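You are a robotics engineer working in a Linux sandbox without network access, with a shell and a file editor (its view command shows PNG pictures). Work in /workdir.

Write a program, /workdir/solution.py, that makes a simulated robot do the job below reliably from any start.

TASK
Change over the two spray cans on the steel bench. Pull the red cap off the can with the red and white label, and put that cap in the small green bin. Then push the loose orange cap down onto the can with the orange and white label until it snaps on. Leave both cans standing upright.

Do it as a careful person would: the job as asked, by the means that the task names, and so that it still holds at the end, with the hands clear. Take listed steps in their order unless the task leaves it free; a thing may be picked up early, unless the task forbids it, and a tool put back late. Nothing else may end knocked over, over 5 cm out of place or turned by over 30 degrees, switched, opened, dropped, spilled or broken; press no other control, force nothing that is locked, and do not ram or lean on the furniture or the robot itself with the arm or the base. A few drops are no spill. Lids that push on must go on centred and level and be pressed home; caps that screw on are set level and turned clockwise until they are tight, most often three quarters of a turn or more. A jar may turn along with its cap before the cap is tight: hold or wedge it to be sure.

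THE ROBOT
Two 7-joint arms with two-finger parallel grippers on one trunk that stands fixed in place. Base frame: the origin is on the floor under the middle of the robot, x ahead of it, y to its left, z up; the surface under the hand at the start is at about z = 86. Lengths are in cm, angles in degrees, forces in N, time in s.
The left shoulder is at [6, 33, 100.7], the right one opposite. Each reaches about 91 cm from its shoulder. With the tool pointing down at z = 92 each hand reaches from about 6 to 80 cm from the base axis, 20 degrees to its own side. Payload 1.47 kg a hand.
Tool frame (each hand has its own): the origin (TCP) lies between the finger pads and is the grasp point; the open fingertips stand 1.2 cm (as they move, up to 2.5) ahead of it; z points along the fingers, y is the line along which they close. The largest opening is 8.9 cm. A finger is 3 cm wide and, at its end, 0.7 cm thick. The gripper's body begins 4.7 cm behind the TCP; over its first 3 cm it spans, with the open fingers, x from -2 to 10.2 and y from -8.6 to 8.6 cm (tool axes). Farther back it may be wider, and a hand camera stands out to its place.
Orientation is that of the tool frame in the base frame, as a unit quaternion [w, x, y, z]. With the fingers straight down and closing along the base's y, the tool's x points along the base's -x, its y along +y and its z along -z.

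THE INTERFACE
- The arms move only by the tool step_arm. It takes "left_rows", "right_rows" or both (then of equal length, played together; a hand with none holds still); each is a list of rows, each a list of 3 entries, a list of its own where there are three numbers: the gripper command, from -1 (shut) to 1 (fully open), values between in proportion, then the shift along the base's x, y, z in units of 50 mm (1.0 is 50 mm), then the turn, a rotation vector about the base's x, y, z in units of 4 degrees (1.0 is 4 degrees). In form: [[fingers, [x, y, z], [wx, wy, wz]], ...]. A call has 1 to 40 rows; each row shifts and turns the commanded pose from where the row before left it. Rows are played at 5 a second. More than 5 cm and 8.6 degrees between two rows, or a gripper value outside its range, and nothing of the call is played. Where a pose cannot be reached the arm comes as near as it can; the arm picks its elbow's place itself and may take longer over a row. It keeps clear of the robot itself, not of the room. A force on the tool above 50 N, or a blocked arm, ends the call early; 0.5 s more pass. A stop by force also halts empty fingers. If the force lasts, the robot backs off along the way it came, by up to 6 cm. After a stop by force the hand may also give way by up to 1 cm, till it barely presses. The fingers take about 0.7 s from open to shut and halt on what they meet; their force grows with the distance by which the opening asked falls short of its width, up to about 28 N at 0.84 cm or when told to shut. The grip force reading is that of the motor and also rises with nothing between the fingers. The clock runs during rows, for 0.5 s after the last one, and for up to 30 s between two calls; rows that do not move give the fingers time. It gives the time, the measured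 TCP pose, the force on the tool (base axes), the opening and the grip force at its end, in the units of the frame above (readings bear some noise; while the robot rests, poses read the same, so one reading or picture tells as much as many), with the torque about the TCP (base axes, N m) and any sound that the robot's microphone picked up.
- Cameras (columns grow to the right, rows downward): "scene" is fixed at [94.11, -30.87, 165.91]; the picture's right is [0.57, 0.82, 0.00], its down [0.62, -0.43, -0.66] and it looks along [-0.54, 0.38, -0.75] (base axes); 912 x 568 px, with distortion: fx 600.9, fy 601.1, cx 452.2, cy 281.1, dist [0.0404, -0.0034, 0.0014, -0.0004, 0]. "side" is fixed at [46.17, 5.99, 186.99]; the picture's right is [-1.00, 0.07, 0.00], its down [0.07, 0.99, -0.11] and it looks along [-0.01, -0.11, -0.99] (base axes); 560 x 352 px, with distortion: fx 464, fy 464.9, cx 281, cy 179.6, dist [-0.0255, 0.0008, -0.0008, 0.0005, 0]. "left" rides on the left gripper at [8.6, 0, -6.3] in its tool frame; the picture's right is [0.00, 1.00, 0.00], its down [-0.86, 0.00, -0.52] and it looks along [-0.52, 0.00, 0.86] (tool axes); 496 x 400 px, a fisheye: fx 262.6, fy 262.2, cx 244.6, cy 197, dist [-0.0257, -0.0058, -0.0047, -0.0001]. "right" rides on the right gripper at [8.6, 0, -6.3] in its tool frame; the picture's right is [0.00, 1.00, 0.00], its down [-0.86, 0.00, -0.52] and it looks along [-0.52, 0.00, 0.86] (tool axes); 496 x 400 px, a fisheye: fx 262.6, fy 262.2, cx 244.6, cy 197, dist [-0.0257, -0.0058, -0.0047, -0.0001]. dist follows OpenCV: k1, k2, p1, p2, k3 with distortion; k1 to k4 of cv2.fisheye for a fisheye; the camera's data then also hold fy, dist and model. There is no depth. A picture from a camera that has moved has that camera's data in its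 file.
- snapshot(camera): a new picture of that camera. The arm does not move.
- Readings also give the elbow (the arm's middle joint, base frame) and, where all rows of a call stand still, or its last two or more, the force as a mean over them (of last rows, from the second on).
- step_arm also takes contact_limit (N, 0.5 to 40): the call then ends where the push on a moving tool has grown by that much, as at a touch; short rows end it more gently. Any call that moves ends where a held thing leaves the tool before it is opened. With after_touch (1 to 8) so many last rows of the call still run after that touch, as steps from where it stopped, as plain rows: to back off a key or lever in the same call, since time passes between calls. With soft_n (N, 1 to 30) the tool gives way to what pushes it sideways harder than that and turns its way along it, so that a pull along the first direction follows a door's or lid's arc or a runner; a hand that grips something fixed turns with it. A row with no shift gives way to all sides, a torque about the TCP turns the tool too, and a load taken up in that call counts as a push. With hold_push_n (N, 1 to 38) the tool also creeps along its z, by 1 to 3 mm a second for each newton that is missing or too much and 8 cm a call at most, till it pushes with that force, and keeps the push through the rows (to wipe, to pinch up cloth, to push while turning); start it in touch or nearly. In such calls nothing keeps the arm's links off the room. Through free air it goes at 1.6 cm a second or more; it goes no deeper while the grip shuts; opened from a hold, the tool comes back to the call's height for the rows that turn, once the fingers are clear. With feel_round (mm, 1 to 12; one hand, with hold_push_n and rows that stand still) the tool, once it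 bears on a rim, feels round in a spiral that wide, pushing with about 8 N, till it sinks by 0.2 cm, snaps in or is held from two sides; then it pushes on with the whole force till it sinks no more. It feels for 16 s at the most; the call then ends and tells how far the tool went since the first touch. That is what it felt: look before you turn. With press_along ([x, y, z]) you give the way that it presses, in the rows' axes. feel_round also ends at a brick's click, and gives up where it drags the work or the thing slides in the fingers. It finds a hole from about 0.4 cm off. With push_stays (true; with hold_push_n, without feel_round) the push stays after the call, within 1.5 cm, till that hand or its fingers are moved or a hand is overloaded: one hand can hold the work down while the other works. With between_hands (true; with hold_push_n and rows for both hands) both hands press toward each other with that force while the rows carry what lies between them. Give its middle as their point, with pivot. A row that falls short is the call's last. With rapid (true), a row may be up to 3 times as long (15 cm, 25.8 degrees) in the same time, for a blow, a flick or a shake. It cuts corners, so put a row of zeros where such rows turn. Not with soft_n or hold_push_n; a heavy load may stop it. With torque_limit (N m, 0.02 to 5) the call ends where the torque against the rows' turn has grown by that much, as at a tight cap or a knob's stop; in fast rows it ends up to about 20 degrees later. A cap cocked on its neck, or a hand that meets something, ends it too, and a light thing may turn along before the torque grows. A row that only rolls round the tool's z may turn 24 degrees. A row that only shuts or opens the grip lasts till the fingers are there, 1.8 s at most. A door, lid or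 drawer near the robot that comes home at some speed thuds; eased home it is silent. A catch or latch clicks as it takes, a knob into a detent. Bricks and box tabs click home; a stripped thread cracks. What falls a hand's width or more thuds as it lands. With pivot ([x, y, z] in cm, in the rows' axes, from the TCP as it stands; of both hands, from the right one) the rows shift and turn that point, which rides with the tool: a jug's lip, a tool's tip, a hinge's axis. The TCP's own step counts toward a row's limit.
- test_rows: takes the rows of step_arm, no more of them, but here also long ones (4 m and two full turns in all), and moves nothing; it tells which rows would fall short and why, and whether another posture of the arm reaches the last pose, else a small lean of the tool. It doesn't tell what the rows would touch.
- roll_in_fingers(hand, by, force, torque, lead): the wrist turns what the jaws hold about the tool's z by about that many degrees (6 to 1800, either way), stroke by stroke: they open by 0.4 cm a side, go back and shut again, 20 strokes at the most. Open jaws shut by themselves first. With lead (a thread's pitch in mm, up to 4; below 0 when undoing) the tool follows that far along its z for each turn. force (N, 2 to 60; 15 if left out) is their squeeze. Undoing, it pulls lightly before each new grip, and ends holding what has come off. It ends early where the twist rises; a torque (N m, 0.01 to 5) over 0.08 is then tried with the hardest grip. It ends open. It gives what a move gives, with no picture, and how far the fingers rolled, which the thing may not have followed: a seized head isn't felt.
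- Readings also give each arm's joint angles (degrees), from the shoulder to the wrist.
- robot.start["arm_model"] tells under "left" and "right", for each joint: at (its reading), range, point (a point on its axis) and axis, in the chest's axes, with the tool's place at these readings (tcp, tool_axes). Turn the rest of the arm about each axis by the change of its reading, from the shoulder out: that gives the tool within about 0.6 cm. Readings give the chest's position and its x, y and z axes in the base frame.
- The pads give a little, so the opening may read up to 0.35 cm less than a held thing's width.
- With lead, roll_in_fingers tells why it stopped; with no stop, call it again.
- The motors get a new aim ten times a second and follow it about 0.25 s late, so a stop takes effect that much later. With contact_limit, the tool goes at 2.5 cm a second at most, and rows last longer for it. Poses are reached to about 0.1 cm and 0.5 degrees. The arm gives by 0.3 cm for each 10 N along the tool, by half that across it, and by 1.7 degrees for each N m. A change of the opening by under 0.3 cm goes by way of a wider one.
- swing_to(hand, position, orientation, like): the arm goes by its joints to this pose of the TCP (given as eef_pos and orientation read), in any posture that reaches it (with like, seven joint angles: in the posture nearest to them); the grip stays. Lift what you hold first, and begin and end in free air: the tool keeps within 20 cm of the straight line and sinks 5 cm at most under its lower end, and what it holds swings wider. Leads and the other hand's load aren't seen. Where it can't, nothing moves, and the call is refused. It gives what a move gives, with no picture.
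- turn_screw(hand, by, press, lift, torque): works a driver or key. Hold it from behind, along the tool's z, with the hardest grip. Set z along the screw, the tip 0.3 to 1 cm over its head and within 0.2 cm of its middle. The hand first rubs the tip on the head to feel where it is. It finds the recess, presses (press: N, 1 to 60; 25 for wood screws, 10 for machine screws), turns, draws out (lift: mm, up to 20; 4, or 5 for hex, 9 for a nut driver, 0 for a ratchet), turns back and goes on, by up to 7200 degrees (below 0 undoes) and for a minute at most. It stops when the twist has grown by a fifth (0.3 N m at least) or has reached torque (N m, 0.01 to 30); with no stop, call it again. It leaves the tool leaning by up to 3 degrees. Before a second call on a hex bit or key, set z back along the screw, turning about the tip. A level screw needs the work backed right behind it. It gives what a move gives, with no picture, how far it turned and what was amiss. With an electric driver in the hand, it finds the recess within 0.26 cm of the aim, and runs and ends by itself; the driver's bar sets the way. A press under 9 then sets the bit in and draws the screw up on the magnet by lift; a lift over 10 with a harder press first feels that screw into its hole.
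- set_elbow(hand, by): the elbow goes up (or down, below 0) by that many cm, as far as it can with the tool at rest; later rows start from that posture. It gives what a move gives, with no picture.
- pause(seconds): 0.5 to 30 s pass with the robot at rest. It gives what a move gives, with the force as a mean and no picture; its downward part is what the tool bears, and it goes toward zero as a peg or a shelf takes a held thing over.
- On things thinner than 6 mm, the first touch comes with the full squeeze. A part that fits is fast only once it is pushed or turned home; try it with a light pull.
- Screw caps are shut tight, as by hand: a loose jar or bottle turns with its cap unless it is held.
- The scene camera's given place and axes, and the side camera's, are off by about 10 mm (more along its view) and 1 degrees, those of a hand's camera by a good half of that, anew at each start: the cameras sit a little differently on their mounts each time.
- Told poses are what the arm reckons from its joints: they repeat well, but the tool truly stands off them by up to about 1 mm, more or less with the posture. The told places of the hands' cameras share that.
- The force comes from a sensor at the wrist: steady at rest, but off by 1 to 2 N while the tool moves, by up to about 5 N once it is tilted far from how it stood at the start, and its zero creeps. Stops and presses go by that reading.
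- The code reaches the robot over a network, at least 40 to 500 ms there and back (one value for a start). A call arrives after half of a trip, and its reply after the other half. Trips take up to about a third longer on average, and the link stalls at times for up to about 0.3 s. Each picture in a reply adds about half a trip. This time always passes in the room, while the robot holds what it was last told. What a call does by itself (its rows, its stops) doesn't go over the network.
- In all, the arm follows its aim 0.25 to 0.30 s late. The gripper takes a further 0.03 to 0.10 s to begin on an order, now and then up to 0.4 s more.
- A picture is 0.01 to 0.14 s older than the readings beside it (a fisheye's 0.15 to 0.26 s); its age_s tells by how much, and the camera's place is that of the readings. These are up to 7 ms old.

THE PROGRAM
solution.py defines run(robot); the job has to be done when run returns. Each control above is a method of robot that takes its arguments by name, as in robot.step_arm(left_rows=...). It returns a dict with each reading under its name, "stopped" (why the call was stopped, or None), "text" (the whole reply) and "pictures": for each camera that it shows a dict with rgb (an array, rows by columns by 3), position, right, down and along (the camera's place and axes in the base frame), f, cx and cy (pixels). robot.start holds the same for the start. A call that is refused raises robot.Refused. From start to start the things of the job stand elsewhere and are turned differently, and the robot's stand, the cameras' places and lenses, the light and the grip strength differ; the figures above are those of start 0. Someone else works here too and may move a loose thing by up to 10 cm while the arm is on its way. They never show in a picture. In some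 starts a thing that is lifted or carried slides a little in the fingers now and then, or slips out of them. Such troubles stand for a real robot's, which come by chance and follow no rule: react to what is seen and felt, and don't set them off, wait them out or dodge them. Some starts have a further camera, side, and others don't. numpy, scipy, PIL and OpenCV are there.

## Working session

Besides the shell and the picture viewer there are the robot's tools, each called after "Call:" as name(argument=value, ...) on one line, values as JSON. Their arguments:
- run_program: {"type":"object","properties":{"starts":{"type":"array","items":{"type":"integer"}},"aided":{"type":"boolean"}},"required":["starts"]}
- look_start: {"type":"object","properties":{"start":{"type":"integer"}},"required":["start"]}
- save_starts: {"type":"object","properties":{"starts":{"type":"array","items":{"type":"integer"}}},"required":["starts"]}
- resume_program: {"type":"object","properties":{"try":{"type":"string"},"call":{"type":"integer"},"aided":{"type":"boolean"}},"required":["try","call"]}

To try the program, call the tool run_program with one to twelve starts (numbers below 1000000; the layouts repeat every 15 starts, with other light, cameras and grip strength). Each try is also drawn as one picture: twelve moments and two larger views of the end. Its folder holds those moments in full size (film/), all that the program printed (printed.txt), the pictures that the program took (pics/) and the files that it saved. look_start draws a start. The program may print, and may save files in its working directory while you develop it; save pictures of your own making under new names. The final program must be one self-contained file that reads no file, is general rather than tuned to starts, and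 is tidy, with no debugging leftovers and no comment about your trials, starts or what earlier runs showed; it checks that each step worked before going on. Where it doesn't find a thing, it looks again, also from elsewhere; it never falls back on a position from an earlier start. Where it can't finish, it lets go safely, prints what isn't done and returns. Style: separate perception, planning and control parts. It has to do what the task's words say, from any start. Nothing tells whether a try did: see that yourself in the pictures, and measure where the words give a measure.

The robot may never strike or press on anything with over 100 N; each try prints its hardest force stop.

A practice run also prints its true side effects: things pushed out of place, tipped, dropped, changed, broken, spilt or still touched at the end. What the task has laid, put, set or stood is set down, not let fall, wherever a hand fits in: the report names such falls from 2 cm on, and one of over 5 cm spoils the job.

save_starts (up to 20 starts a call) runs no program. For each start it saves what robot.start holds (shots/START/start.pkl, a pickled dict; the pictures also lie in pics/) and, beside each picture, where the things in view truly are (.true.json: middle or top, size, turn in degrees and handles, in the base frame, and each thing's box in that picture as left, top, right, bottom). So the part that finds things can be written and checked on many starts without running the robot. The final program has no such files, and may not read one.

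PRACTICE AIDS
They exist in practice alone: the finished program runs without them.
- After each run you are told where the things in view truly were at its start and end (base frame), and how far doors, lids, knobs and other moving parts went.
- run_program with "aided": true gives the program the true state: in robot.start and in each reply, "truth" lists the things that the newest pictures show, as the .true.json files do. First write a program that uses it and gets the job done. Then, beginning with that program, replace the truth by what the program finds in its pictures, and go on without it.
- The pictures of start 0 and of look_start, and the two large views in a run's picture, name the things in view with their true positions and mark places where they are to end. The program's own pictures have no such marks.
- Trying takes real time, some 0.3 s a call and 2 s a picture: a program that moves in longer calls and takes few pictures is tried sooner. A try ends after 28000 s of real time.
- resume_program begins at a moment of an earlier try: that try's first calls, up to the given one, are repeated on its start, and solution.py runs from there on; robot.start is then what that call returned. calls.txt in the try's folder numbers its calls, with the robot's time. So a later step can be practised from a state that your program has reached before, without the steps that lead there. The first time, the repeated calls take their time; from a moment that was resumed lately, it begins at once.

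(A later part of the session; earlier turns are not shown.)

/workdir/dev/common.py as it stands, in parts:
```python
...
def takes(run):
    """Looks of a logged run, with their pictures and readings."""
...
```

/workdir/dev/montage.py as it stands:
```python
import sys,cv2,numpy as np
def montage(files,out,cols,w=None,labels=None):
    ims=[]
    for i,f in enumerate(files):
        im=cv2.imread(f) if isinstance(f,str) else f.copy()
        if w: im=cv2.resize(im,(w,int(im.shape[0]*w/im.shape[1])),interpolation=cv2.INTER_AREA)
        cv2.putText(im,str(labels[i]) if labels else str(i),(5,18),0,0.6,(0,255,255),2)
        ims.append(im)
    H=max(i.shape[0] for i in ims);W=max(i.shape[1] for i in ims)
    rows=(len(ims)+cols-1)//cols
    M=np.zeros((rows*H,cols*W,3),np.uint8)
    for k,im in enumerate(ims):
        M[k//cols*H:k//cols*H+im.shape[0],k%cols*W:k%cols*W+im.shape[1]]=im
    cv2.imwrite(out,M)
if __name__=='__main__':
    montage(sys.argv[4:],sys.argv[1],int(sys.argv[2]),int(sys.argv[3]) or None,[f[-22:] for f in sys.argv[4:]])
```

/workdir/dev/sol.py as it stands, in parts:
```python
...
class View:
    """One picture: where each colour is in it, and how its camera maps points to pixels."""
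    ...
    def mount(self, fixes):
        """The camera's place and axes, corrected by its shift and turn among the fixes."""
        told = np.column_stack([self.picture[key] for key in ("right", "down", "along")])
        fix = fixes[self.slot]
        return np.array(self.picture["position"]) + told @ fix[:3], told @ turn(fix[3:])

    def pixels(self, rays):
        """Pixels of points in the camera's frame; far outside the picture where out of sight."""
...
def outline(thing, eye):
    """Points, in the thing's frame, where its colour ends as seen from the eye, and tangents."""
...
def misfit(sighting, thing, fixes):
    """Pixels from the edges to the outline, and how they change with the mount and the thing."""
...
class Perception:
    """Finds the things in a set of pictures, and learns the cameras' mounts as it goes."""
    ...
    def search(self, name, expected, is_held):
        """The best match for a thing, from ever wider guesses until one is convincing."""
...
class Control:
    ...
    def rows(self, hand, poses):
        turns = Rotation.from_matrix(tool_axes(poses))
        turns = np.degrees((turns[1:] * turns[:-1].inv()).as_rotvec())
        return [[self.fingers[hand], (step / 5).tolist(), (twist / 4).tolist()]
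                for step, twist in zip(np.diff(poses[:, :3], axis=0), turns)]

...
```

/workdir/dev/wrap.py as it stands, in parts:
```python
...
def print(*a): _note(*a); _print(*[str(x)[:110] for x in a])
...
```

```bash
cd /workdir && cat src/d_control.py src/e_job.py
```

```text
# ======================================================================================
# Control: key poses become rows for the robot, and its replies become readings.
# ======================================================================================

TRAVEL, CARRY, CLOSE, GENTLE, CREEP = 3.5, 2.0, 1.2, 0.3, 0.1      # cm a row
MOST_ROWS = 40
STIFFNESS = 16.0                     # N for each cm by which a blocked tool lags its aim


class Trouble(Exception):
    """A step didn't work out."""


class Control:
    def __init__(self, robot):
        self.robot, self.reading = robot, robot.start
        self.arms = {hand: Arm(robot.start, hand) for hand in HANDS}
        self.cameras = [camera for camera in CAMERAS if camera in robot.start["pictures"]]
        self.fingers = dict.fromkeys(HANDS, 1.0)
        self.headings = dict.fromkeys(HANDS, 0.0)
        self.sounds = ""
        self.bumps = []

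    def pose(self, hand):
        """The tool's pose, with its heading wound like the one last asked for."""
        pose = tool_pose(self.reading[f"{hand}_eef_pos"], self.reading[f"{hand}_orientation"])
        pose[3] += 360 * round((self.headings[hand] - pose[3]) / 360)
        return pose

    def opening(self, hand):
        return self.reading[f"{hand}_grip_width"]

    def grips(self, hand):
        """Whether the fingers are shut on something as wide as a can or a cap."""
        return self.fingers[hand] < 0 and abs(self.opening(hand) - 2 * RADIUS) < 0.6

    def stances(self):
        return {hand: Stance(arm, self.pose(hand), np.array(self.reading[f"{hand}_joint angles"]),
                             self.opening(hand)) for hand, arm in self.arms.items()}

    def pictures(self):
        return {camera: self.robot.snapshot(camera=camera)["pictures"][camera]
                for camera in self.cameras}

    def path(self, hand, keys, shift, angle=7.5):
        """Poses, a row apart, from the present one through the key poses."""
        return sample_path(np.vstack([self.pose(hand), keys]), shift, angle)[0]

    def rows(self, hand, poses):
        turns = Rotation.from_matrix(tool_axes(poses))
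        turns = np.degrees((turns[1:] * turns[:-1].inv()).as_rotvec())
        return [[self.fingers[hand], (step / 5).tolist(), (twist / 4).tolist()]
                for step, twist in zip(np.diff(poses[:, :3], axis=0), turns)]

    def still(self, hand, count):
        return [[self.fingers[hand], [0, 0, 0], [0, 0, 0]]] * count

    def play(self, hand, rows, **limits):
        """Play rows; returns why they were stopped, or None."""
        for first in range(0, len(rows), MOST_ROWS):
            batch = {f"{hand}_rows": rows[first:first + MOST_ROWS]}
            try:
                self.reading = self.robot.step_arm(**batch, **limits)
            except self.robot.Refused as refusal:
                raise Trouble(f"a move of the {hand} hand was refused: {refusal}") from refusal
            self.sounds += str(self.reading.get("heard", ""))
            if self.reading["stopped"]:
                break
        return self.reading["stopped"]

    def can_follow(self, plan):
        """Whether the robot itself agrees that it can go through a plan's poses."""
        keys = np.vstack([plan.route, plan.stations[1:]])
        for coarse in itertools.count(1):
            rows = self.rows(plan.hand, self.path(plan.hand, keys, 4 * coarse, 10 * coarse))
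            if len(rows) <= MOST_ROWS:
                return "fall short" not in self.robot.test_rows(**{f"{plan.hand}_rows": rows})["text"]

    def move(self, hand, keys, speed, **limits):
        """Go through key poses and come to rest; anything that prevents it is trouble."""
        poses = self.path(hand, keys, speed)
        stopped = self.play(hand, self.rows(hand, poses) + self.still(hand, 1), **limits)
        now = self.pose(hand)
        off = length(poses[:, :3] - now[:3]) + length(tool_axes(poses) - tool_axes(now)).sum(1) * 5
        reached = off.argmin()
        self.headings[hand] = poses[reached, 3]
        if stopped and "left the tool" not in stopped:
            self.bumps.append(poses[min(reached + 1, len(poses) - 1)])
            back = poses[max(reached - 2, 0)]
            self.play(hand, self.rows(hand, self.path(hand, back, CLOSE)))
        if stopped or off[-1] > 1.2:
            raise Trouble(f"the {hand} hand didn't arrive: {stopped or 'it fell short'}")

    def touch(self, hand, depth, force, speed=GENTLE):
        """Go straight down by depth at the most; tells whether that force ended the move."""
        rows = self.rows(hand, self.path(hand, shifted(self.pose(hand), -depth * UP), speed))
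        return bool(self.play(hand, rows, contact_limit=force))

    def ease_off(self, hand, unladen):
        """Take back a downward push, until the tool bears about what it did unladen."""
        for _ in range(4):
            push = unladen - self.weigh(hand)
            if push < 2:
                break
            self.play(hand, [[self.fingers[hand], [0, 0, push / STIFFNESS / 5 / 4], [0, 0, 0]]] * 4)

    def set_fingers(self, hand, opening):
        self.fingers[hand] = 2 * opening / FULL_OPENING - 1
        self.play(hand, self.still(hand, 3))

    def weigh(self, hand):
        """The downward force on the tool at rest."""
        self.play(hand, self.still(hand, 3))
        return -self.reading[f"{hand}_wrist_force"][2]

    def heard(self, sound):
        """Whether that sound was among those picked up since the last time of asking."""
        sounds, self.sounds = self.sounds, ""
        return sound in sounds


# ======================================================================================
# The job: every step starts from what is seen and felt, so it can be taken up again
# after a slip or after something was moved.
# ======================================================================================

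ATTEMPTS = 8
MOVED = 1.2                          # a thing seen this far from where it was calls for a new plan
BUMP, PULL_LIMIT, PRESS = 6.0, 35.0, 24.0        # forces


class Moved(Trouble):
    """Something is no longer where the plan took it to be."""


class Job:
    def __init__(self, robot):
        self.control, self.perception = Control(robot), Perception()
        self.things, self.seen, self.load = {}, set(), None
        self.snapped = False
        self.take_in(robot.start["pictures"])

    # Looking

    def take_in(self, pictures):
        """Update the things, and the pose of a held cap, from these pictures."""
        stances, load = self.control.stances(), self.load
        if load:
            self.things[load.cap.name] = load.at(stances[load.hand].pose)
        balls = np.vstack([stance.balls() for stance in stances.values()])
        found = self.perception.locate(pictures, balls, self.things, load and load.cap.name)
        for colour in ("red", "orange"):
            cap = found.get(f"{colour} cap")
            if cap and cap.upright and abs(cap.place[2] - CAP_ON_CAN) < 1:
                found[f"{colour} can"] = replace(cap, kind="can", place=np.r_[cap.place[:2], BENCH])
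        self.things.update(found)
        self.seen = set(found)
        if load and load.cap.name in found:
            self.load = Load.taken(load.hand, stances[load.hand].pose, found[load.cap.name])

    def look(self):
        self.take_in(self.control.pictures())

    def survey(self, hands, needed):
        """Draw these hands aside and look, from other places too until the things are seen."""
        for variant in range(3):
            for hand in sorted(hands, key=lambda hand: self.control.pose(hand)[2]):
                self.stand_aside(hand, variant)
            self.look()
            if self.seen >= needed:
                return
        raise Trouble(f"not in sight: the {', the '.join(needed - self.seen)}")

    def drift(self, thing):
        """How far a thing now seems from where a plan took it to be, if that is only a little."""
        if thing.shift_to(self.things[thing.name]) > MOVED:
            raise Moved(f"the {thing.name} has moved")
        return self.things[thing.name].place - thing.place

    def check_way(self, hand, keys):
        if not self.planner(hand).is_clear(keys):
            raise Moved(f"something is in the {hand} hand's way")

    def standing(self):
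        """The things that are not in a hand."""
        return [thing for name, thing in self.things.items()
                if not (self.load and name == self.load.cap.name)]

    def world(self):
        return World(self.control.stances(), self.standing(), self.control.bumps)

    def on_can(self, colour):
        cap, can = self.things.get(f"{colour} cap"), self.things.get(f"{colour} can")
        return bool(cap and can and cap.axis[2] > 0.97
                    and length(cap.place - [*can.place[:2], CAP_ON_CAN]) < 1.0)

    def red_done(self):
        cap, bin_ = self.things.get("red cap"), self.things.get("green bin")
        held = self.load and self.load.cap.colour == "red"
        return bool(cap and bin_ and not held and bin_.contains(cap.place))

    def orange_done(self):
        return self.snapped and self.on_can("orange")

    # Moving about

    def travel(self, plans):
        """Go to the first station of the first plan that the robot can follow."""
        for plan in plans:
            if self.control.can_follow(plan):
                laden = self.load and self.load.hand == plan.hand
                self.control.move(plan.hand, plan.route, CARRY if laden else TRAVEL)
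                return plan
        raise Trouble("no clear way was found")

    def planner(self, hand):
        load = self.load if self.load and self.load.hand == hand else None
        opening = RELEASE_OPENING if load else self.control.opening(hand)
        return Planner(hand, self.world(), opening, load)

    def stand_aside(self, hand, variant=0):
        poses, costs = lookouts(self.control.arms[hand], variant)
        if length(poses[:, 0, :3] - self.control.pose(hand)[:3]).min() > 1:
            self.travel(self.planner(hand).plans(poses, costs))

    def close_in(self, plans, name):
        """Follow an approach to a thing, looking again at every station, and shut the fingers."""
        target = self.things[name]
        plan = self.travel(plans)
        self.survey([], {name})
        for index in range(1, len(plan.stations)):
            ahead = shifted(plan.stations[index:], self.drift(target))
            self.check_way(plan.hand, ahead)
            self.control.move(plan.hand, ahead[0], CLOSE, contact_limit=BUMP)
            self.look()
        self.drift(target)
        self.control.set_fingers(plan.hand, 0)
        if not self.control.grips(plan.hand):
            raise Trouble(f"the {plan.hand} hand got no grip at the {name}")
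        return plan.hand

    def grasp(self, hands, name, sequel):
        plans = pick_plans(hands, self.world(), self.things[name], sequel)
        hand = self.close_in(plans, name)
        self.load = Load.taken(hand, self.control.pose(hand), self.things[name])
        return hand

    def lift(self, hand, height, speed=CLOSE, **limits):
        self.control.move(hand, shifted(self.control.pose(hand), height * UP), speed, **limits)

    def check_load(self):
        self.control.weigh(self.load.hand)
        if not self.control.grips(self.load.hand):
            raise Trouble(f"the {self.load.cap.name} has slipped out")

    def bring_over(self, sequel, target_name=None):
        """Carry the held cap over its goal, making up for sliding; returns the way left down."""
        hand, name = self.load.hand, self.load.cap.name
        self.look()
        self.check_load()
        target = self.things.get(target_name)
        hover, goal = self.travel(self.planner(hand).plans(*sequel(self.load))).stations
        place, lean = self.load.at(hover).place, hover[5] - self.load.pitch()
        for _ in range(4):
            self.check_load()
            self.survey([OTHER[hand]], {name, target_name or name})
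            pose = hover.copy()
            if abs(self.load.pitch(lean) - pose[5]) > 10:
                raise Moved(f"the {name} has turned in the fingers")
            if target and target.kind == "can":
                pose[5] = self.load.pitch(lean)
            pose[:3] += place + (self.drift(target) if target else 0) - self.load.at(pose).place
            self.check_way(hand, [pose, pose + goal - hover])
            change = pose - self.control.pose(hand)
            self.control.move(hand, pose, CLOSE)
            if length(change[:3]) < 0.4 and abs(change[5]) < 4:
                break
        return hover[2] - goal[2]

    def let_go(self, hand, rise=HOVER):
        """Open the fingers and draw them up and out."""
        if self.load and self.load.hand == hand:
            self.things[self.load.cap.name] = self.load.at(self.control.pose(hand))
            self.load = None
        self.control.set_fingers(hand, RELEASE_OPENING)
        self.lift(hand, rise)
        self.control.set_fingers(hand, FULL_OPENING)

    def set_down(self, sequel, target=None):
        """Lower the held cap until it bears on something, or the hand fits no deeper; let go."""
        hand = self.load.hand
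        depth = self.bring_over(sequel, target)
        top = self.control.pose(hand)[2]
        self.control.touch(hand, depth + 0.3, 4.0)
        self.check_load()
        sunk = top - self.control.pose(hand)[2]
        if sunk < depth - 1.2:
            self.lift(hand, sunk)
            raise Trouble(f"the {self.load.cap.name} met something on its way down")
        self.let_go(hand, sunk)

    def can_reach(self, sequel):
        return len(self.planner(self.load.hand).rate(*sequel(self.load))[0]) > 0

    def to_bin(self, load):
        return into_bin(load, self.things["green bin"])

    def to_can(self, load):
        return onto_can(load, self.things["orange can"])

    def to_bench(self, load):
        return onto_bench(load, self.standing())

    # The steps

    def pull_red_cap(self):
        """One hand holds the can by its body while the other pulls the cap straight up."""
        plans = hold_plans(self.world(), self.things["red cap"], self.to_bin)
        holder = self.close_in(plans, "red cap")
        puller = self.grasp([OTHER[holder]], "red cap", self.to_bin)
        unladen = self.control.weigh(puller)
        self.lift(puller, HOVER, GENTLE, contact_limit=PULL_LIMIT)
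        if not self.control.heard("pop") and self.control.weigh(puller) > unladen + 2.5:
            raise Trouble("the red cap didn't come off")
        self.release_can(holder)
        self.stand_aside(holder)

    def release_can(self, holder):
        """Make sure that the can bears on the bench, open the fingers and back them off."""
        self.control.touch(holder, 0.2, 3.0, CREEP)
        self.control.set_fingers(holder, FULL_OPENING)
        pose = self.control.pose(holder)
        self.control.move(holder, shifted(pose, -ring(6.5, 0.0, [pose[3]])[0]), CLOSE)

    def bin_red_cap(self):
        if not self.load and self.on_can("red"):
            self.pull_red_cap()
        elif not self.load:
            self.lift(self.grasp(HANDS, "red cap", self.to_bin), 2 * HOVER)
        if self.can_reach(self.to_bin):
            self.set_down(self.to_bin, "green bin")
        else:
            self.set_down(self.to_bench)

    def press_orange_cap(self, depth):
        """Lower the cap over the can's dome, which centres it, and push until it snaps."""
        hand = self.load.hand
        seat = self.control.pose(hand)[2] - depth
        unladen = self.control.weigh(hand)
        self.control.heard("snap")
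        self.control.touch(hand, depth + 1.0, BUMP)
        self.check_load()
        if self.control.pose(hand)[2] > seat + 1.6:
            self.lift(hand, seat + HOVER - self.control.pose(hand)[2])
            raise Trouble("the orange cap didn't go over the can")
        self.control.touch(hand, 3.8, PRESS, CREEP)
        self.snapped = self.control.heard("snap")
        self.control.ease_off(hand, unladen)
        if not self.snapped:         # a cap that is fast takes the can's weight along
            self.lift(hand, 0.6, CREEP)
            self.snapped = self.control.weigh(hand) > unladen + 1.5
            self.control.touch(hand, 0.9, 4.0, CREEP)
        self.let_go(hand)

    def cap_orange_can(self):
        if not self.load:
            loosely_on = self.on_can("orange")
            hand = self.grasp(HANDS, "orange cap", self.to_can)
            if loosely_on:
                self.press_orange_cap(0.0)
                return
            self.lift(hand, 2 * HOVER)
        if self.can_reach(self.to_can):
            self.press_orange_cap(self.bring_over(self.to_can, "orange can"))
        else:
            self.set_down(self.to_bench)

    def sort_out_hands(self):
        """After trouble: forget a cap that is lost, and open each hand that carries none."""
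        if self.load and not self.control.grips(self.load.hand):
            del self.things[self.load.cap.name]
            self.load = None
        for hand in HANDS:
            if self.control.fingers[hand] < 1 and not (self.load and self.load.hand == hand):
                self.control.set_fingers(hand, FULL_OPENING)

    def pursue(self, step, done, needed):
        """Work at a step until it is seen to be done, or the attempts are used up."""
        fresh = False
        for _ in range(ATTEMPTS):
            try:
                self.sort_out_hands()
                if not fresh:
                    self.survey(HANDS, needed)
                    if done():
                        return True
                fresh = False
                step()
            except Trouble as trouble:
                print(f"Trying again: {trouble}.")
                fresh = isinstance(trouble, Moved) and self.load is not None
        return False

    def finish(self):
        """Put down what is still held, clear the hands and say how things stand."""
        for _ in range(3):
            try:
                self.sort_out_hands()
                if self.load:
                    self.set_down(self.to_bench)
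                for hand in HANDS:
                    self.stand_aside(hand)
                break
            except Trouble as trouble:
                print(f"While clearing the hands: {trouble}.")
        checks = {"the red cap is not in the bin": self.red_done(),
                  "the orange cap is not snapped on": self.orange_done(),
                  "the red can isn't seen standing": "red can" in self.seen,
                  "the orange can isn't seen standing": "orange can" in self.seen}
        undone = [fault for fault, fine in checks.items() if not fine]
        print(f"Not done: {'; '.join(undone)}." if undone else "Done.")


def run(robot):
    job = Job(robot)
    if job.pursue(job.bin_red_cap, job.red_done, {"red cap", "red can", "green bin"}):
        job.pursue(job.cap_orange_can, job.orange_done, {"orange cap", "orange can"})
    job.finish()
```

```bash
cd /workdir && sed -n 15,160p src/b_perception.py; cat dev/wrap.py dev/v1.py dev/ed.py dev/build.sh
```

```text
CONVINCING = {"cap": 0.8, "bin": 0.75, "can": 0.6}       # shares of an outline that are found


def ramp(values, middle, width):
    return np.clip((values - middle) / width + 0.5, 0, 1)


def sample(image, pixels):
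    """Values of a one-channel image at pixels (..., 2), zero outside."""
    flat = pixels.reshape(-1, 2).astype(np.float32)
    block = np.resize(flat, (len(flat) // 512 + 1, 512, 2))
    values = cv2.remap(image, block, None, cv2.INTER_LINEAR)
    return values.ravel()[:len(flat)].reshape(pixels.shape[:-1])


class View:
    """One picture: where each colour is in it, and how its camera maps points to pixels."""

    def __init__(self, camera, picture):
        self.picture = picture
        self.slot = slice(6 * CAMERAS.index(camera), 6 * CAMERAS.index(camera) + 6)
        rgb = cv2.GaussianBlur(np.asarray(picture["rgb"], np.float32), (0, 0), 0.6)
        _, saturation, value = cv2.split(cv2.cvtColor(rgb, cv2.COLOR_RGB2HSV))
        greys = rgb[(saturation < 0.4) & (value > 60) & (value < 240)]
        if len(greys):
            rgb = rgb / np.median(greys / greys.mean(1, keepdims=True), 0)
        hue, saturation, value = cv2.split(cv2.cvtColor(rgb, cv2.COLOR_RGB2HSV))
        chroma = saturation * value
        self.strength, self.share = {}, {}
        for colour, (middle, spread, least_saturation) in COLOURS.items():
            in_hue = 1 - ramp(np.abs((hue - middle + 180) % 360 - 180), spread, 6)
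            self.strength[colour] = in_hue * chroma
            self.share[colour] = (in_hue * ramp(saturation, least_saturation, 0.2)
                                  * ramp(chroma, 40 * least_saturation, 8))

    def mount(self, fixes):
        """The camera's place and axes, corrected by its shift and turn among the fixes."""
        told = np.column_stack([self.picture[key] for key in ("right", "down", "along")])
        fix = fixes[self.slot]
        return np.array(self.picture["position"]) + told @ fix[:3], told @ turn(fix[3:])

    def pixels(self, rays):
        """Pixels of points in the camera's frame; far outside the picture where out of sight."""
        picture, k = self.picture, self.picture.get("dist", np.zeros(5))
        depth = np.maximum(rays[..., 2], 1e-3)
        x, y = rays[..., 0] / depth, rays[..., 1] / depth
        r2 = x * x + y * y + 1e-12
        if picture.get("model") == "fisheye":
            angle = np.arctan(np.sqrt(r2))
            a2 = angle * angle
            scale = angle * (1 + a2 * (k[0] + a2 * (k[1] + a2 * (k[2] + a2 * k[3])))) / np.sqrt(r2)
            u, v = x * scale, y * scale
        else:
            scale = 1 + r2 * (k[0] + r2 * (k[1] + r2 * k[4]))
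            u = x * scale + 2 * k[2] * x * y + k[3] * (r2 + 2 * x * x)
            v = y * scale + 2 * k[3] * x * y + k[2] * (r2 + 2 * y * y)
        pixels = np.stack([picture["cx"] + picture["f"] * u,
                           picture["cy"] + picture.get("fy", picture["f"]) * v], -1)
        pixels[r2 > 3.0] = -1000
        return pixels

    def frames(self, pixels):
        """Whether pixels lie well within the picture."""
        rows, columns = self.share["red"].shape
        return ((pixels > 4) & (pixels < [columns - 5, rows - 5])).all(-1)


@dataclass
class Sighting:
    """Edges found in one view for points of a thing's outline."""
    view: View
    points: np.ndarray               # in the thing's frame
    edges: np.ndarray                # pixels
    normals: np.ndarray
    scale: float                     # pixels to the cm
    expected: int                    # how many points were in plain sight


@dataclass
class Match:
    """A thing fitted to the pictures."""
    thing: Thing
    sightings: list
    support: float                   # whole outlines' worth of edges that agree
    quality: float                   # their share of the outline in plain sight

    @property
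    def merit(self):
        likely = (1.0 if self.thing.upright else 0.75) * (1.0 if self.thing.axis[2] > -0.5 else 0.9)
        return self.support * self.quality * likely

    @property
    def convincing(self):
        return self.support > 0.6 and self.quality > CONVINCING[self.thing.kind]


def outline(thing, eye):
    """Points, in the thing's frame, where its colour ends as seen from the eye, and tangents."""
    eye = thing.local(eye)
    if thing.kind == "can":
        arc = 0.85 * np.degrees(np.arccos(RADIUS / max(length(eye[:2]), RADIUS)))
        angles = bearing(eye) + np.linspace(-arc, arc, OUTLINE_POINTS // 2)
        along = ring(1.0, 0.0, angles + 90)
        return np.vstack([ring(RADIUS, z, angles) for z in CAN_BAND]), np.vstack([-along, along])
    corners = CAP_HULL if thing.kind == "cap" else BIN_HULL
    rays = (corners - eye) @ frame_about(-eye)
    flat = (100 * rays[:, :2] / np.maximum(rays[:, 2:], 0.1)).astype(np.float32)
    hull = cv2.convexHull(flat, returnPoints=False).ravel()
    hull = np.r_[hull, hull[0]]
    run_up = np.r_[0, np.cumsum(length(np.diff(flat[hull], axis=0)))]
    marks = (np.arange(OUTLINE_POINTS) + 0.5) / OUTLINE_POINTS * run_up[-1]
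    before, points, after = [
        np.column_stack([np.interp(marks + lead, run_up, corners[hull, i]) for i in range(3)])
        for lead in np.array([-0.01, 0, 0.01]) * run_up[-1]]
    keep = np.full(OUTLINE_POINTS, True)
    if thing.kind == "bin":          # under the overhanging rim the hull is not the outline
        keep = (points[:, 2] < 0.3) | (points[:, 2] > BIN_HEIGHT - 0.6)
    return points[keep], unit(after - before)[keep]


def hidden(points, eye, balls, solids, margin):
    """Whether the arms' balls or other things stand between the eye and the points."""
    rays, far = unit(points - eye), length(points - eye)
    centres = balls[:, :3] - eye
    clear = length(centres) > balls[:, 3] + 1.5          # not the camera's own housing
    centres, radii = centres[clear], balls[clear, 3]
    along = rays @ centres.T
    struck = length(centres) ** 2 - along ** 2 < radii ** 2
    result = (struck & (along > 0) & (along < far[:, None])).any(1)
    on_the_way = points[:, None] - np.arange(0.5, 25, 0.6)[:, None] * rays[:, None]
    for solid in solids:
        result |= (solid.distance(on_the_way) < margin).any(1)
    return result


def find_edges(view, thing, fixes, blockers, reach, slack):
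    """Seek the thing's edges within reach of its outline, which may first slide by slack."""
    eye, axes = view.mount(fixes)
    points, tangents = outline(thing, eye)
    world = points @ thing.axes.T + thing.place
    pixels = view.pixels((world - eye) @ axes)
    keep = view.frames(pixels) & ~hidden(world, eye, *blockers, 0.5 * (thing.kind == "can"))
    scale = view.picture["f"] / length(thing.place - eye)
    if thing.kind == "can":          # from steeply above the band is too thin to be seen
        keep &= scale * (length(thing.local(eye)[:2]) - RADIUS) > 1.3 * length(thing.place - eye)
    if keep.sum() < 5:


# ---- development logging ----
import pickle as _pickle, time as _time, traceback as _tb
_run = run
_f = open('detail.txt', 'w'); _print = print
def _note(*a): _print(*a, file=_f, flush=True)
def print(*a): _note(*a); _print(*[str(x)[:110] for x in a])
_LOG = {'calls': [], 'takes': []}
class _Proxy:
    def __init__(s, r): s.r = r; s.start = r.start; s.Refused = r.Refused; s.shots = 0; s.truth = []
    def snapshot(s, camera):
        r = s.r.snapshot(camera=camera); s.shots += 1; r['pictures'][camera]['n'] = s.shots
        for t in r.get('truth') or []:
            if not any(u['centre'] == t['centre'] for u in s.truth): s.truth.append(t)
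        return r
    def test_rows(s, **k):
        r = s.r.test_rows(**k)
        if 'every row' not in r['text']: _note('   TEST', r['text'][:300])
        return r
    def step_arm(s, **k):
        r = s.r.step_arm(**k); key = [a for a in k if a.endswith('_rows')][0]; h = key[:-5]
        _LOG['calls'].append((k, {a: b for a, b in r.items() if a not in ('pictures', 'text')}))
        extra = {a: str(b)[:90] for a, b in r.items() if not a.startswith(('left_', 'right_', 'chest')) and not a.startswith('stopped in') and 'joints allow' not in a and a not in ('text', 'pictures', 'time_s', 'truth') and b}
        _note(f"   t{r['time_s']} {h[0]} n{len(k[key])} lim{k.get('contact_limit')}", tool_pose(r[h + '_eef_pos'], r[h + '_orientation']).round(1), 'F', r[h + '_wrist_force'], 'w', r[h + '_grip_width'], 'J', np.round(r[h + '_joint angles']).astype(int), extra or '')
        return r
def run(robot):
    np.set_printoptions(suppress=True, precision=2, linewidth=200)
    p = _Proxy(robot); locate = Perception.locate
    p.truth = list(robot.start.get('truth') or [])
    _LOG['start'] = {a: b for a, b in robot.start.items() if a != 'pictures'}
    def logged(self, pictures, balls, expected, held=None):
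        t0 = _time.process_time(); before = (self.fixes.copy(), self.doubt.copy())
        found = locate(self, pictures, balls, expected, held)
        _LOG['takes'].append(dict(pictures={c: {a: b for a, b in q.items() if a != 'rgb'} for c, q in pictures.items()}, balls=balls, expected={n: vars(t) for n, t in expected.items()}, held=held, truth=p.truth, call=len(_LOG['calls']), before=before, fixes=self.fixes.copy(), found={n: vars(t) for n, t in found.items()}))
        o = f"   LOOK{len(_LOG['takes']) - 1} {_time.process_time() - t0:.1f}s"
        for n, t in found.items():
            o += f" | {n[0]}{n[-3:]} {t.place.round(1) if t.kind == 'cap' else t.place[:2].round(1)}" + ('' if t.upright and t.axis[2] > 0 else f' ax{t.axis}')
            c = [np.array(u['centre']) for u in p.truth if u['name'].endswith({'cap': 'lid', 'can': 'can', 'bin': 'green bin'}[t.kind])]
            if c:
                e = min(((t.place - a)[:3 if t.kind == 'cap' else 2] for a in c), key=np.linalg.norm); o += f' e{np.linalg.norm(e):.2f}'
        _note(o); p.truth = []
        return found
    Perception.locate = logged
    try: _run(p)
    except Exception: _note(_tb.format_exc()); _print(_tb.format_exc())
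    finally: _pickle.dump(_LOG, open('log.pkl', 'wb'))
from common import *
run=sys.argv[1]; tk=takes(run); ims=[]
for k in map(int,sys.argv[2:]):
    t=tk[k]; P=S.Perception(); P.fixes,P.doubt=t['before']
    f=P.locate(t['pictures'],t['balls'],t['expected'],t['held'])
    for n,x in f.items(): m=P.fit(x); print(k,n,x.place,x.axis,x.upright,round(m.support,2),round(m.quality,2))
    ims+=draw(P,f)
ims=[cv2.resize(i,(620,500),interpolation=cv2.INTER_AREA) for i in ims]
while len(ims)%2: ims.append(ims[0]*0)
cv2.imwrite('/workdir/dev/v.png',np.vstack([np.hstack(ims[i:i+2]) for i in range(0,len(ims),2)]))
def edit(f,*pairs):
    f='/workdir/src/'+f; s=open(f).read()
    for a,b in pairs:
        assert s.count(a)==1,(f,a,s.count(a))
        s=s.replace(a,b)
    open(f,'w').write(s)
def between(f,a,b):
    s=open('/workdir/src/'+f).read(); i=s.index(a); return s[i:s.index(b,i)]
cd /workdir; cat src/[a-e]_*.py "$@" > solution.py; python3 -c "import ast;ast.parse(open('solution.py').read())"; wc -l solution.py
```

```bash
cd /workdir && cat dev/common.py dev/fake.py; ls runs
```

```text
import os
os.environ['OMP_NUM_THREADS']='1'; os.environ['OPENBLAS_NUM_THREADS']='1'
import glob,pickle,json,time,sys,types
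import numpy as np,cv2
np.set_printoptions(suppress=True,precision=2,linewidth=200)
src=''.join(open(f).read() for f in sorted(glob.glob('/workdir/src/[a-e]_*.py')))
open('/workdir/dev/sol.py','w').write(src)
import sol as S
from montage import montage
def stances(st,arms=None):
    arms=arms or {h:S.Arm(st,h) for h in S.HANDS}
    return {h:S.Stance(arms[h],S.tool_pose(st[h+'_eef_pos'],st[h+'_orientation']),np.array(st[h+'_joint angles']),st[h+'_grip_width']) for h in S.HANDS}
def truth_things(T):
    out={}; lids=[t for t in T if t['name']=='lid']
    for t in T:
        c=np.array(t['centre'],float)
        if t['name'].startswith('pene'): out['red can']=S.Thing('can','red',np.r_[c[:2],86],np.eye(3))
        if t['name'].startswith('brake'): out['orange can']=S.Thing('can','orange',np.r_[c[:2],86],np.eye(3))
        if t['name'].startswith('small'): out['green bin']=S.Thing('bin','green',np.r_[c[:2],86],S.turn(np.radians(t['yaw'])*S.UP))
        if t['name']=='lid':
            col='red' if c[2]>95 else 'orange'; out[col+' cap']=S.Thing('cap',col,c,np.eye(3))
    return out
def load(i):
    st=pickle.load(open(f'/workdir/shots/{i}/start.pkl','rb'))
    return st,truth_things(json.load(open(f'/workdir/shots/{i%15}/pics/000_scene.true.json'))['things'])
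def draw(P,things,z=2):
    ims=[]
    sights={n:P.sight(t,P.fixes,0.3) for n,t in things.items()}
    for v in P.views:
        im=cv2.resize(np.ascontiguousarray(v.picture['rgb'][...,::-1]),None,fx=z,fy=z,interpolation=cv2.INTER_CUBIC)
        eye,ax=v.mount(P.fixes); allp=[]
        for n,t in things.items():
            p,_=S.outline(t,eye); px=v.pixels((p@t.axes.T+t.place-eye)@ax); allp.append(px)
            for q in px: cv2.circle(im,tuple(int(round(a)) for a in (q+.5)*z-.5),2,(255,0,255),-1)
            for s in sights[n]:
                if s.view is v:
                    for q in s.edges: cv2.circle(im,tuple(int(round(a)) for a in (q+.5)*z-.5),1,(255,255,0),-1)
        if im.shape[1]>500*z and allp:
            c=np.median(np.vstack(allp),0)*z; x0=int(np.clip(c[0]-248*z,0,im.shape[1]-496*z)); y0=int(np.clip(c[1]-200*z,0,max(0,im.shape[0]-400*z))); im=im[y0:y0+400*z,x0:x0+496*z]
        ims.append(im)
    return ims
def err(t,T):
    e=t.place-T.place
    if t.kind=='bin': return np.r_[e[:2],(S.bearing(t.axes[:,0])-S.bearing(T.axes[:,0])+90)%180-90]
    return e[:2] if t.upright and t.axis[2]>0 else np.r_[e,t.axis]
def takes(run):
    """Looks of a logged run, with their pictures and readings."""
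    d=f'/workdir/runs/{run}'; L=pickle.load(open(d+'/log.pkl','rb'))
    files=[f for f in sorted(glob.glob(d+'/pics/*.png')) if '/000_' not in f]
    for t in L['takes']:
        for c,p in t['pictures'].items():
            f=files[p['n']-1] if 'n' in p else f'{d}/pics/000_{c}.png'; assert c in f
            p['rgb']=cv2.imread(f)[...,::-1].copy(); p['file']=f
        t['reading']=L['calls'][t['call']-1][1] if t['call'] else L['start']; t['start']=L['start']
        for k in('expected','found'): t[k]={n:S.Thing(**v) for n,v in t[k].items()}
    return L['takes']
"""Kinematic stand-in for the robot, with true places instead of pictures: tests planning and job logic."""
from common import *
from scipy.spatial.transform import Rotation as R
import copy
class Fake:
    class Refused(Exception): pass
    def __init__(s,st,T):
        s.start=st; s.T=dict(T); s.arms={h:S.Arm(st,h) for h in S.HANDS}; s.r={k:v for k,v in st.items() if k!='pictures'}
        s.held={}; s.t=0; s.calls=0; s.looks=0; s.minease=99
    def pose(s,h): return S.tool_pose(s.r[h+'_eef_pos'],s.r[h+'_orientation'])
    def snapshot(s,camera): return {'pictures':{camera:None}}
    def test_rows(s,**k): return {'text':'ok'}
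    def step_arm(s,contact_limit=None,**k):
        (key,rows),=k.items(); h=key[:-5]; s.r=dict(s.r); s.r['stopped']=None; s.r.pop('heard',None); s.calls+=1
        assert 1<=len(rows)<=40
        for g,d,w in rows:
            assert np.linalg.norm(d)<=1 and np.linalg.norm(w)*4<=8.6,(d,w)
            s.t+=.2
            p=np.array(s.r[h+'_eef_pos'])+5*np.array(d); q=R.from_rotvec(np.radians(4*np.array(w)))*R.from_quat(np.roll(s.r[h+'_orientation'],-1))
            if h in s.held and contact_limit and d[2]<0:
                c=s.held[h].at(S.tool_pose(p,np.roll(q.as_quat(),1))); rest=S.resting_height(np.degrees(np.arccos(np.clip(c.axis[2],-1,1))))
                floor=86+rest+(0.5 if s.T['green bin'].contains(c.place) else 0)
                oncan=S.length((c.place-s.T['orange can'].place)[:2])<1
                if oncan: floor=101.3
                if c.place[2]<floor:
                    s.r['stopped']='contact'
                    if oncan and contact_limit>10: s.r['heard']='snap'
                    break
            s.r[h+'_eef_pos']=p; s.r[h+'_orientation']=np.roll(q.as_quat(),1)
            J,e=s.arms[h].follow(np.array(s.r[h+'_joint angles']),s.pose(h)[None,None]); (e[0,0]<3) and print('   LOW EASE',h,s.pose(h),np.round(s.r[h+'_joint angles']),J[0,0].round(),e); s.r[h+'_joint angles']=J[0,0]; s.minease=min(s.minease,e[0,0])
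            if g<0:
                s.r[h+'_grip_width']=6.55
                if h not in s.held:
                    for n in('red cap','orange cap'):
                        if S.length(s.T[n].place-p)<2: s.held[h]=S.Load.taken(h,s.pose(h),s.T[n])
            else: s.r[h+'_grip_width']=(g+1)*4.45; L=s.held.pop(h,None); L and L.cap.colour=='red' and s.T['red cap'].place.__setitem__(2,88.8)
            if h in s.held: s.T[s.held[h].cap.name]=s.held[h].at(s.pose(h))
        return s.r
def simulate(st,T,verbose=True):
    f=Fake(st,T)
    def locate(self,*a): f.looks+=1; return dict(f.T)
    S.Perception.locate=locate
    def travel(self,plans):
        t0=time.time(); plan=S.Job._travel(self,plans)
        if verbose and len(plan.stations)>1:
            pl=self.planner(plan.hand); path,_=S.sample_path(plan.stations[None],1,5); J,e=pl.arm.follow(pl.stance.joints,path); b=pl.arm.balls(J,pl.tool)
            print(f'   {time.time()-t0:.1f}s',plan.hand,plan.stations[-1].round(1),'gaps',pl.gaps(b).min(1)[0].round(1),'ease',e.min().round(),'J6',J[0,-1,5].round())
        return plan
    if not hasattr(S.Job,'_travel'): S.Job._travel=S.Job.travel
    S.Job.travel=travel
    t0=time.time(); S.run(f); print(f'   cpu {time.time()-t0:.0f} robot {f.t:.0f} calls {f.calls} looks {f.looks} ease {f.minease:.0f}')
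if __name__=='__main__':
    for i in map(int,sys.argv[1:]):
        print('layout',i); simulate(*load(i))
002_start0
003_start0
004_start0
005_start0
007_start0
007_start1
007_start2
007_start3
008_start0
008_start10
008_start13
008_start4
008_start5
008_start6
009_start11
009_start12
009_start14
009_start16
009_start18
009_start2
009_start20
009_start7
009_start8
009_start9
010_start1001
010_start1002
010_start1003
010_start1004
010_start1005
010_start1006
010_start1007
010_start1008
010_start1009
010_start1010
010_start1011
010_start1012
011_start1005
```

```bash
cd /workdir/dev && cat > v3.py <<'EOF'
from common import *
# can quality over all looks of runs
for run in sys.argv[1:]:
    tk=takes(run); out=[]
    for k,t in enumerate(tk):
        P=S.Perception(); P.fixes,P.doubt=t['before']
        P.views=[S.View(c,p) for c,p in t['pictures'].items()]; P.balls=t['balls']; P.solids=dict(t['expected'])
        o=f'{k}:'
        for n in ('red can','orange can'):
            m=P.search(n,t['expected'].get(n),False)
            o+=(f' {m.support:.1f}/{m.quality:.2f}' if m else ' -')
        out.append(o)
    print(run,' | '.join(out))
EOF
for r in 1001 1003 1005 1007 1009 1012; do python3 v3.py 010_start$r > /tmp/v3_$r.txt & done; wait; cat /tmp/v3_*.txt; nproc
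```

```text
010_start1001 0: 2.4/0.81 2.1/0.71 | 1: 2.3/0.76 2.2/0.73 | 2: 2.2/0.72 2.2/0.75 | 3: 2.4/0.80 1.4/0.71 | 4: 2.4/0.79 1.4/0.72 | 5: 1.6/0.79 1.4/0.67 | 6: 0.8/0.82 1.3/0.68 | 7: 0.8/0.82 0.7/0.63 | 8: 0.8/0.82 0.7/0.64 | 9: 1.6/0.80 1.5/0.75 | 10: 1.6/0.79 1.5/0.74 | 11: 1.5/0.77 1.5/0.74 | 12: 2.3/0.76 2.2/0.73 | 13: 2.3/0.78 2.2/0.74 | 14: 1.6/0.79 2.2/0.74 | 15: 1.6/0.80 2.2/0.76 | 16: 1.6/0.80 2.2/0.77 | 17: 1.6/0.80 2.2/0.76 | 18: 2.3/0.78 2.2/0.76 | 19: 1.6/0.79 2.2/0.75 | 20: 1.6/0.79 2.2/0.75 | 21: 1.6/0.80 2.3/0.76 | 22: 1.6/0.80 2.2/0.75 | 23: 2.1/0.81 1.4/0.72 | 24: 2.1/0.83 1.4/0.70 | 25: 2.3/0.78 2.2/0.76
010_start1003 0: 2.2/0.70 2.4/0.81 | 1: 2.8/0.69 2.2/0.75 | 2: 2.7/0.67 1.6/0.68 | 3: 2.7/0.74 1.5/0.74 | 4: 2.6/0.73 1.5/0.74 | 5: 1.6/0.68 1.5/0.74 | 6: 0.9/0.54 0.8/0.82 | 7: 0.9/0.56 0.8/0.82 | 8: 0.6/0.58 0.8/0.82 | 9: 2.0/0.66 1.6/0.82 | 10: 2.0/0.67 1.6/0.82 | 11: 2.8/0.70 2.3/0.77 | 12: 2.8/0.69 2.3/0.77 | 13: 2.1/0.70 2.3/0.77 | 14: 2.1/0.70 2.3/0.78 | 15: 2.1/0.69 1.5/0.74 | 16: 2.1/0.69 2.3/0.76 | 17: 2.1/0.77 1.5/0.74 | 18: 2.8/0.69 2.2/0.75
010_start1005 0: 2.2/0.74 2.3/0.78 | 1: 2.4/0.78 2.2/0.72 | 2: 1.6/0.80 1.5/0.74 | 3: 2.0/0.78 1.3/0.79 | 4: 2.0/0.77 1.5/0.74 | 5: 1.6/0.84 1.5/0.74 | 6: 0.8/0.85 1.5/0.76 | 7: 0.8/0.85 1.6/0.78 | 8: 0.8/0.85 1.4/0.75 | 9: 1.6/0.80 2.1/0.71 | 10: 2.1/0.82 2.3/0.77 | 11: 2.4/0.79 2.1/0.72 | 12: 2.4/0.79 2.1/0.72 | 13: 2.4/0.80 2.0/0.68 | 14: 2.2/0.72 2.0/0.68 | 15: 2.0/0.75 2.0/0.68 | 16: 2.4/0.80 1.5/0.74 | 17: 1.6/0.80 2.0/0.67 | 18: 2.4/0.79 2.1/0.72
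010_start1007 0: 2.1/0.72 2.2/0.73 | 1: 2.1/0.75 1.9/0.77 | 2: 1.1/0.74 2.2/0.75 | 3: 1.8/0.76 1.5/0.75 | 4: 1.4/0.72 1.5/0.76 | 5: 0.9/0.75 1.5/0.75 | 6: 0.7/0.85 1.6/0.78 | 7: 0.8/0.86 0.9/0.54 | 8: 0.7/0.85 0.8/0.82 | 9: 1.6/0.78 1.3/0.57 | 10: 2.4/0.80 1.2/0.79 | 11: 1.9/0.72 2.3/0.76 | 12: 1.9/0.73 2.3/0.76 | 13: 1.8/0.71 2.2/0.73 | 14: 1.8/0.74 2.1/0.72 | 15: 1.0/0.80 1.9/0.66 | 16: 1.2/0.77 2.2/0.74 | 17: 0.8/0.37 2.1/0.70 | 18: 1.6/0.78 2.3/0.76
010_start1009 0: 2.2/0.74 2.3/0.77 | 1: 1.9/0.62 2.1/0.70 | 2: 1.6/0.54 1.5/0.74 | 3: 1.9/0.64 0.8/0.61 | 4: 1.9/0.64 1.1/0.74 | 5: 1.1/0.57 0.8/0.65 | 6: 0.8/0.71 0.8/0.78 | 7: 0.8/0.69 0.8/0.72 | 8: 0.8/0.69 0.3/0.67 | 9: 1.5/0.76 1.5/0.68 | 10: 1.5/0.76 1.3/0.67 | 11: 1.9/0.62 2.1/0.71 | 12: 1.9/0.62 2.1/0.70 | 13: 1.7/0.57 2.2/0.72 | 14: 1.4/0.60 2.1/0.71 | 15: 1.1/0.55 2.1/0.72 | 16: 1.7/0.57 1.5/0.75 | 17: 1.1/0.55 2.1/0.72 | 18: 1.2/0.41 2.1/0.70
010_start1012 0: 2.2/0.73 2.3/0.77 | 1: 1.6/0.72 0.8/0.71 | 2: 1.3/0.67 1.3/0.70 | 3: 1.6/0.78 0.7/0.70 | 4: 1.5/0.78 0.7/0.68 | 5: 0.8/0.75 0.7/0.70 | 6: 0.3/0.78 1.6/0.78 | 7: 0.4/0.79 1.6/0.78 | 8: 1.3/0.68 1.0/0.59 | 9: 1.4/0.68 1.4/0.71 | 10: 1.5/0.76 0.7/0.70 | 11: 1.4/0.76 0.7/0.70 | 12: 0.8/0.75 0.7/0.70 | 13: 0.4/0.79 1.5/0.75 | 14: 0.4/0.79 1.6/0.78 | 15: 1.5/0.75 1.0/0.56 | 16: 1.4/0.68 1.4/0.73 | 17: 1.5/0.76 0.7/0.70 | 18: 1.5/0.76 0.7/0.70 | 19: 0.8/0.78 0.7/0.72 | 20: 0.4/0.83 1.5/0.75 | 21: 0.4/0.83 1.6/0.78 | 22: 1.5/0.77 1.0/0.58 | 23: 1.5/0.75 1.3/0.72 | 24: 1.5/0.78 0.7/0.72 | 25: 1.6/0.82 0.7/0.70 | 26: 0.8/0.82 0.7/0.70 | 27: 0.3/0.82 1.5/0.75 | 28: 0.3/0.76 1.6/0.78 | 29: 1.4/0.74 0.9/0.59 | 30: 1.4/0.72 1.4/0.72 | 31: 1.6/0.78 0.7/0.70 | 32: 1.5/0.78 0.7/0.70 | 33: 0.8/0.77 0.7/0.70 | 34: 0.3/0.82 1.5/0.75 | 35: 0.3/0.82 1.6/0.79 | 36: 0.4/0.83 1.0/0.77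 | 37: 1.0/0.73 0.9/0.39 | 38: 1.6/0.75 1.6/0.76 | 39: 1.5/0.76 0.9/0.64 | 40: 1.4/0.73 0.9/0.64 | 41: 1.8/0.76 1.7/0.69 | 42: 1.6/0.71 1.4/0.67 | 43: 1.2/0.63 0.8/0.72 | 44: 1.8/0.76 1.3/0.70 | 45: 0.7/0.54 1.6/0.65 | 46: 0.9/0.70 0.9/0.63
2
```

```bash
cd /workdir/dev && cat > v4.py <<'EOF'
from common import *
# zoom on one thing's fit in every view
run=sys.argv[1]; name=sys.argv[2]; tk=takes(run); rows=[]
for k in map(int,sys.argv[3:]):
    t=tk[k]; P=S.Perception(); P.fixes,P.doubt=t['before']
    P.views=[S.View(c,p) for c,p in t['pictures'].items()]; P.balls=t['balls']; P.solids=dict(t['expected'])
    m=P.search(name,t['expected'].get(name),name==t['held']); x=m.thing; print(k,x.place,x.axis,x.upright,m.support,m.quality)
    ims=[]
    for v in P.views:
        eye,ax=v.mount(P.fixes); p,_=S.outline(x,eye); px=v.pixels((p@x.axes.T+x.place-eye)@ax)
        c=np.median(px,0); half=max(np.abs(px-c).max()*1.6,25); z=190/half
        M=np.array([[z,0,190-z*c[0]],[0,z,190-z*c[1]]]); im=cv2.warpAffine(np.ascontiguousarray(v.picture['rgb'][...,::-1]),M,(380,380),flags=cv2.INTER_CUBIC)
        for q in px: cv2.circle(im,tuple(int(a) for a in M@np.r_[q,1]),2,(255,0,255),-1)
        for s in m.sightings:
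            if s.view is v:
                print('  ',v.slot.start//6,s.expected,len(s.edges),np.round(S.misfit(s,x,P.fixes)[0],1) if len(s.edges) else '')
                for q in s.edges: cv2.circle(im,tuple(int(a) for a in M@np.r_[q,1]),1,(255,255,0),-1)
        ims.append(im)
    while len(ims)<4: ims.append(ims[0]*0)
    rows.append(np.hstack(ims))
cv2.imwrite('v.png',np.vstack(rows))
EOF
python3 v4.py 010_start1009 "red can" 18 11
```

```text
18 [59.6 21.9 86. ] [-0.  0.  1.] True 1.225 0.4083333333333333
   0 40 31 [ 0.4  0.6  1.   0.9  0.9  0.9  0.8  0.8  0.8  0.5  0.5  0.6  0.5  0.5  0.3  0.2 -0.   0.2  0.4  0.2 -1.2 -0.9 -0.6 -0.4 -0.1 -0.1 -0.1  0.  -0.   0.1 -1.8]
   2 40 13 [-0.9 -0.9 -0.6 -0.1  0.2  0.  -0.  -0.1 -0.2 -0.1 -0.  -0.4 -0.6]
   3 40 8 [-0.  -0.2 -0.3  0.5  1.6  2.3 -1.1 -1.1]
11 [59.45 21.85 86.  ] [0. 0. 1.] True 1.85 0.6166666666666667
   0 40 30 [ 1.   0.2  0.5  0.6  0.5  0.5  0.4  0.5  0.4  0.3  0.3  0.3  0.3  0.3  0.3  0.2  0.2  0.3 -0.   1.  -1.1 -0.6 -0.2  0.1  0.3  0.3  0.2  0.3  0.3  0.4]
   2 40 13 [-1.  -1.  -0.7 -0.1  0.1 -0.1 -0.  -0.  -0.   0.2 -0.  -0.3 -0.4]
   3 40 31 [ 0.3  0.2  0.  -0.  -0.2 -0.3 -0.4 -0.4 -0.3 -0.3 -0.2 -0.1 -0.1 -0.2 -0.1 -0.  -0.   0.   0.1  0.2  0.   0.2  0.3  0.3  0.2  0.1  0.  -0.1 -0.2 -0.5 -0.9]
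```

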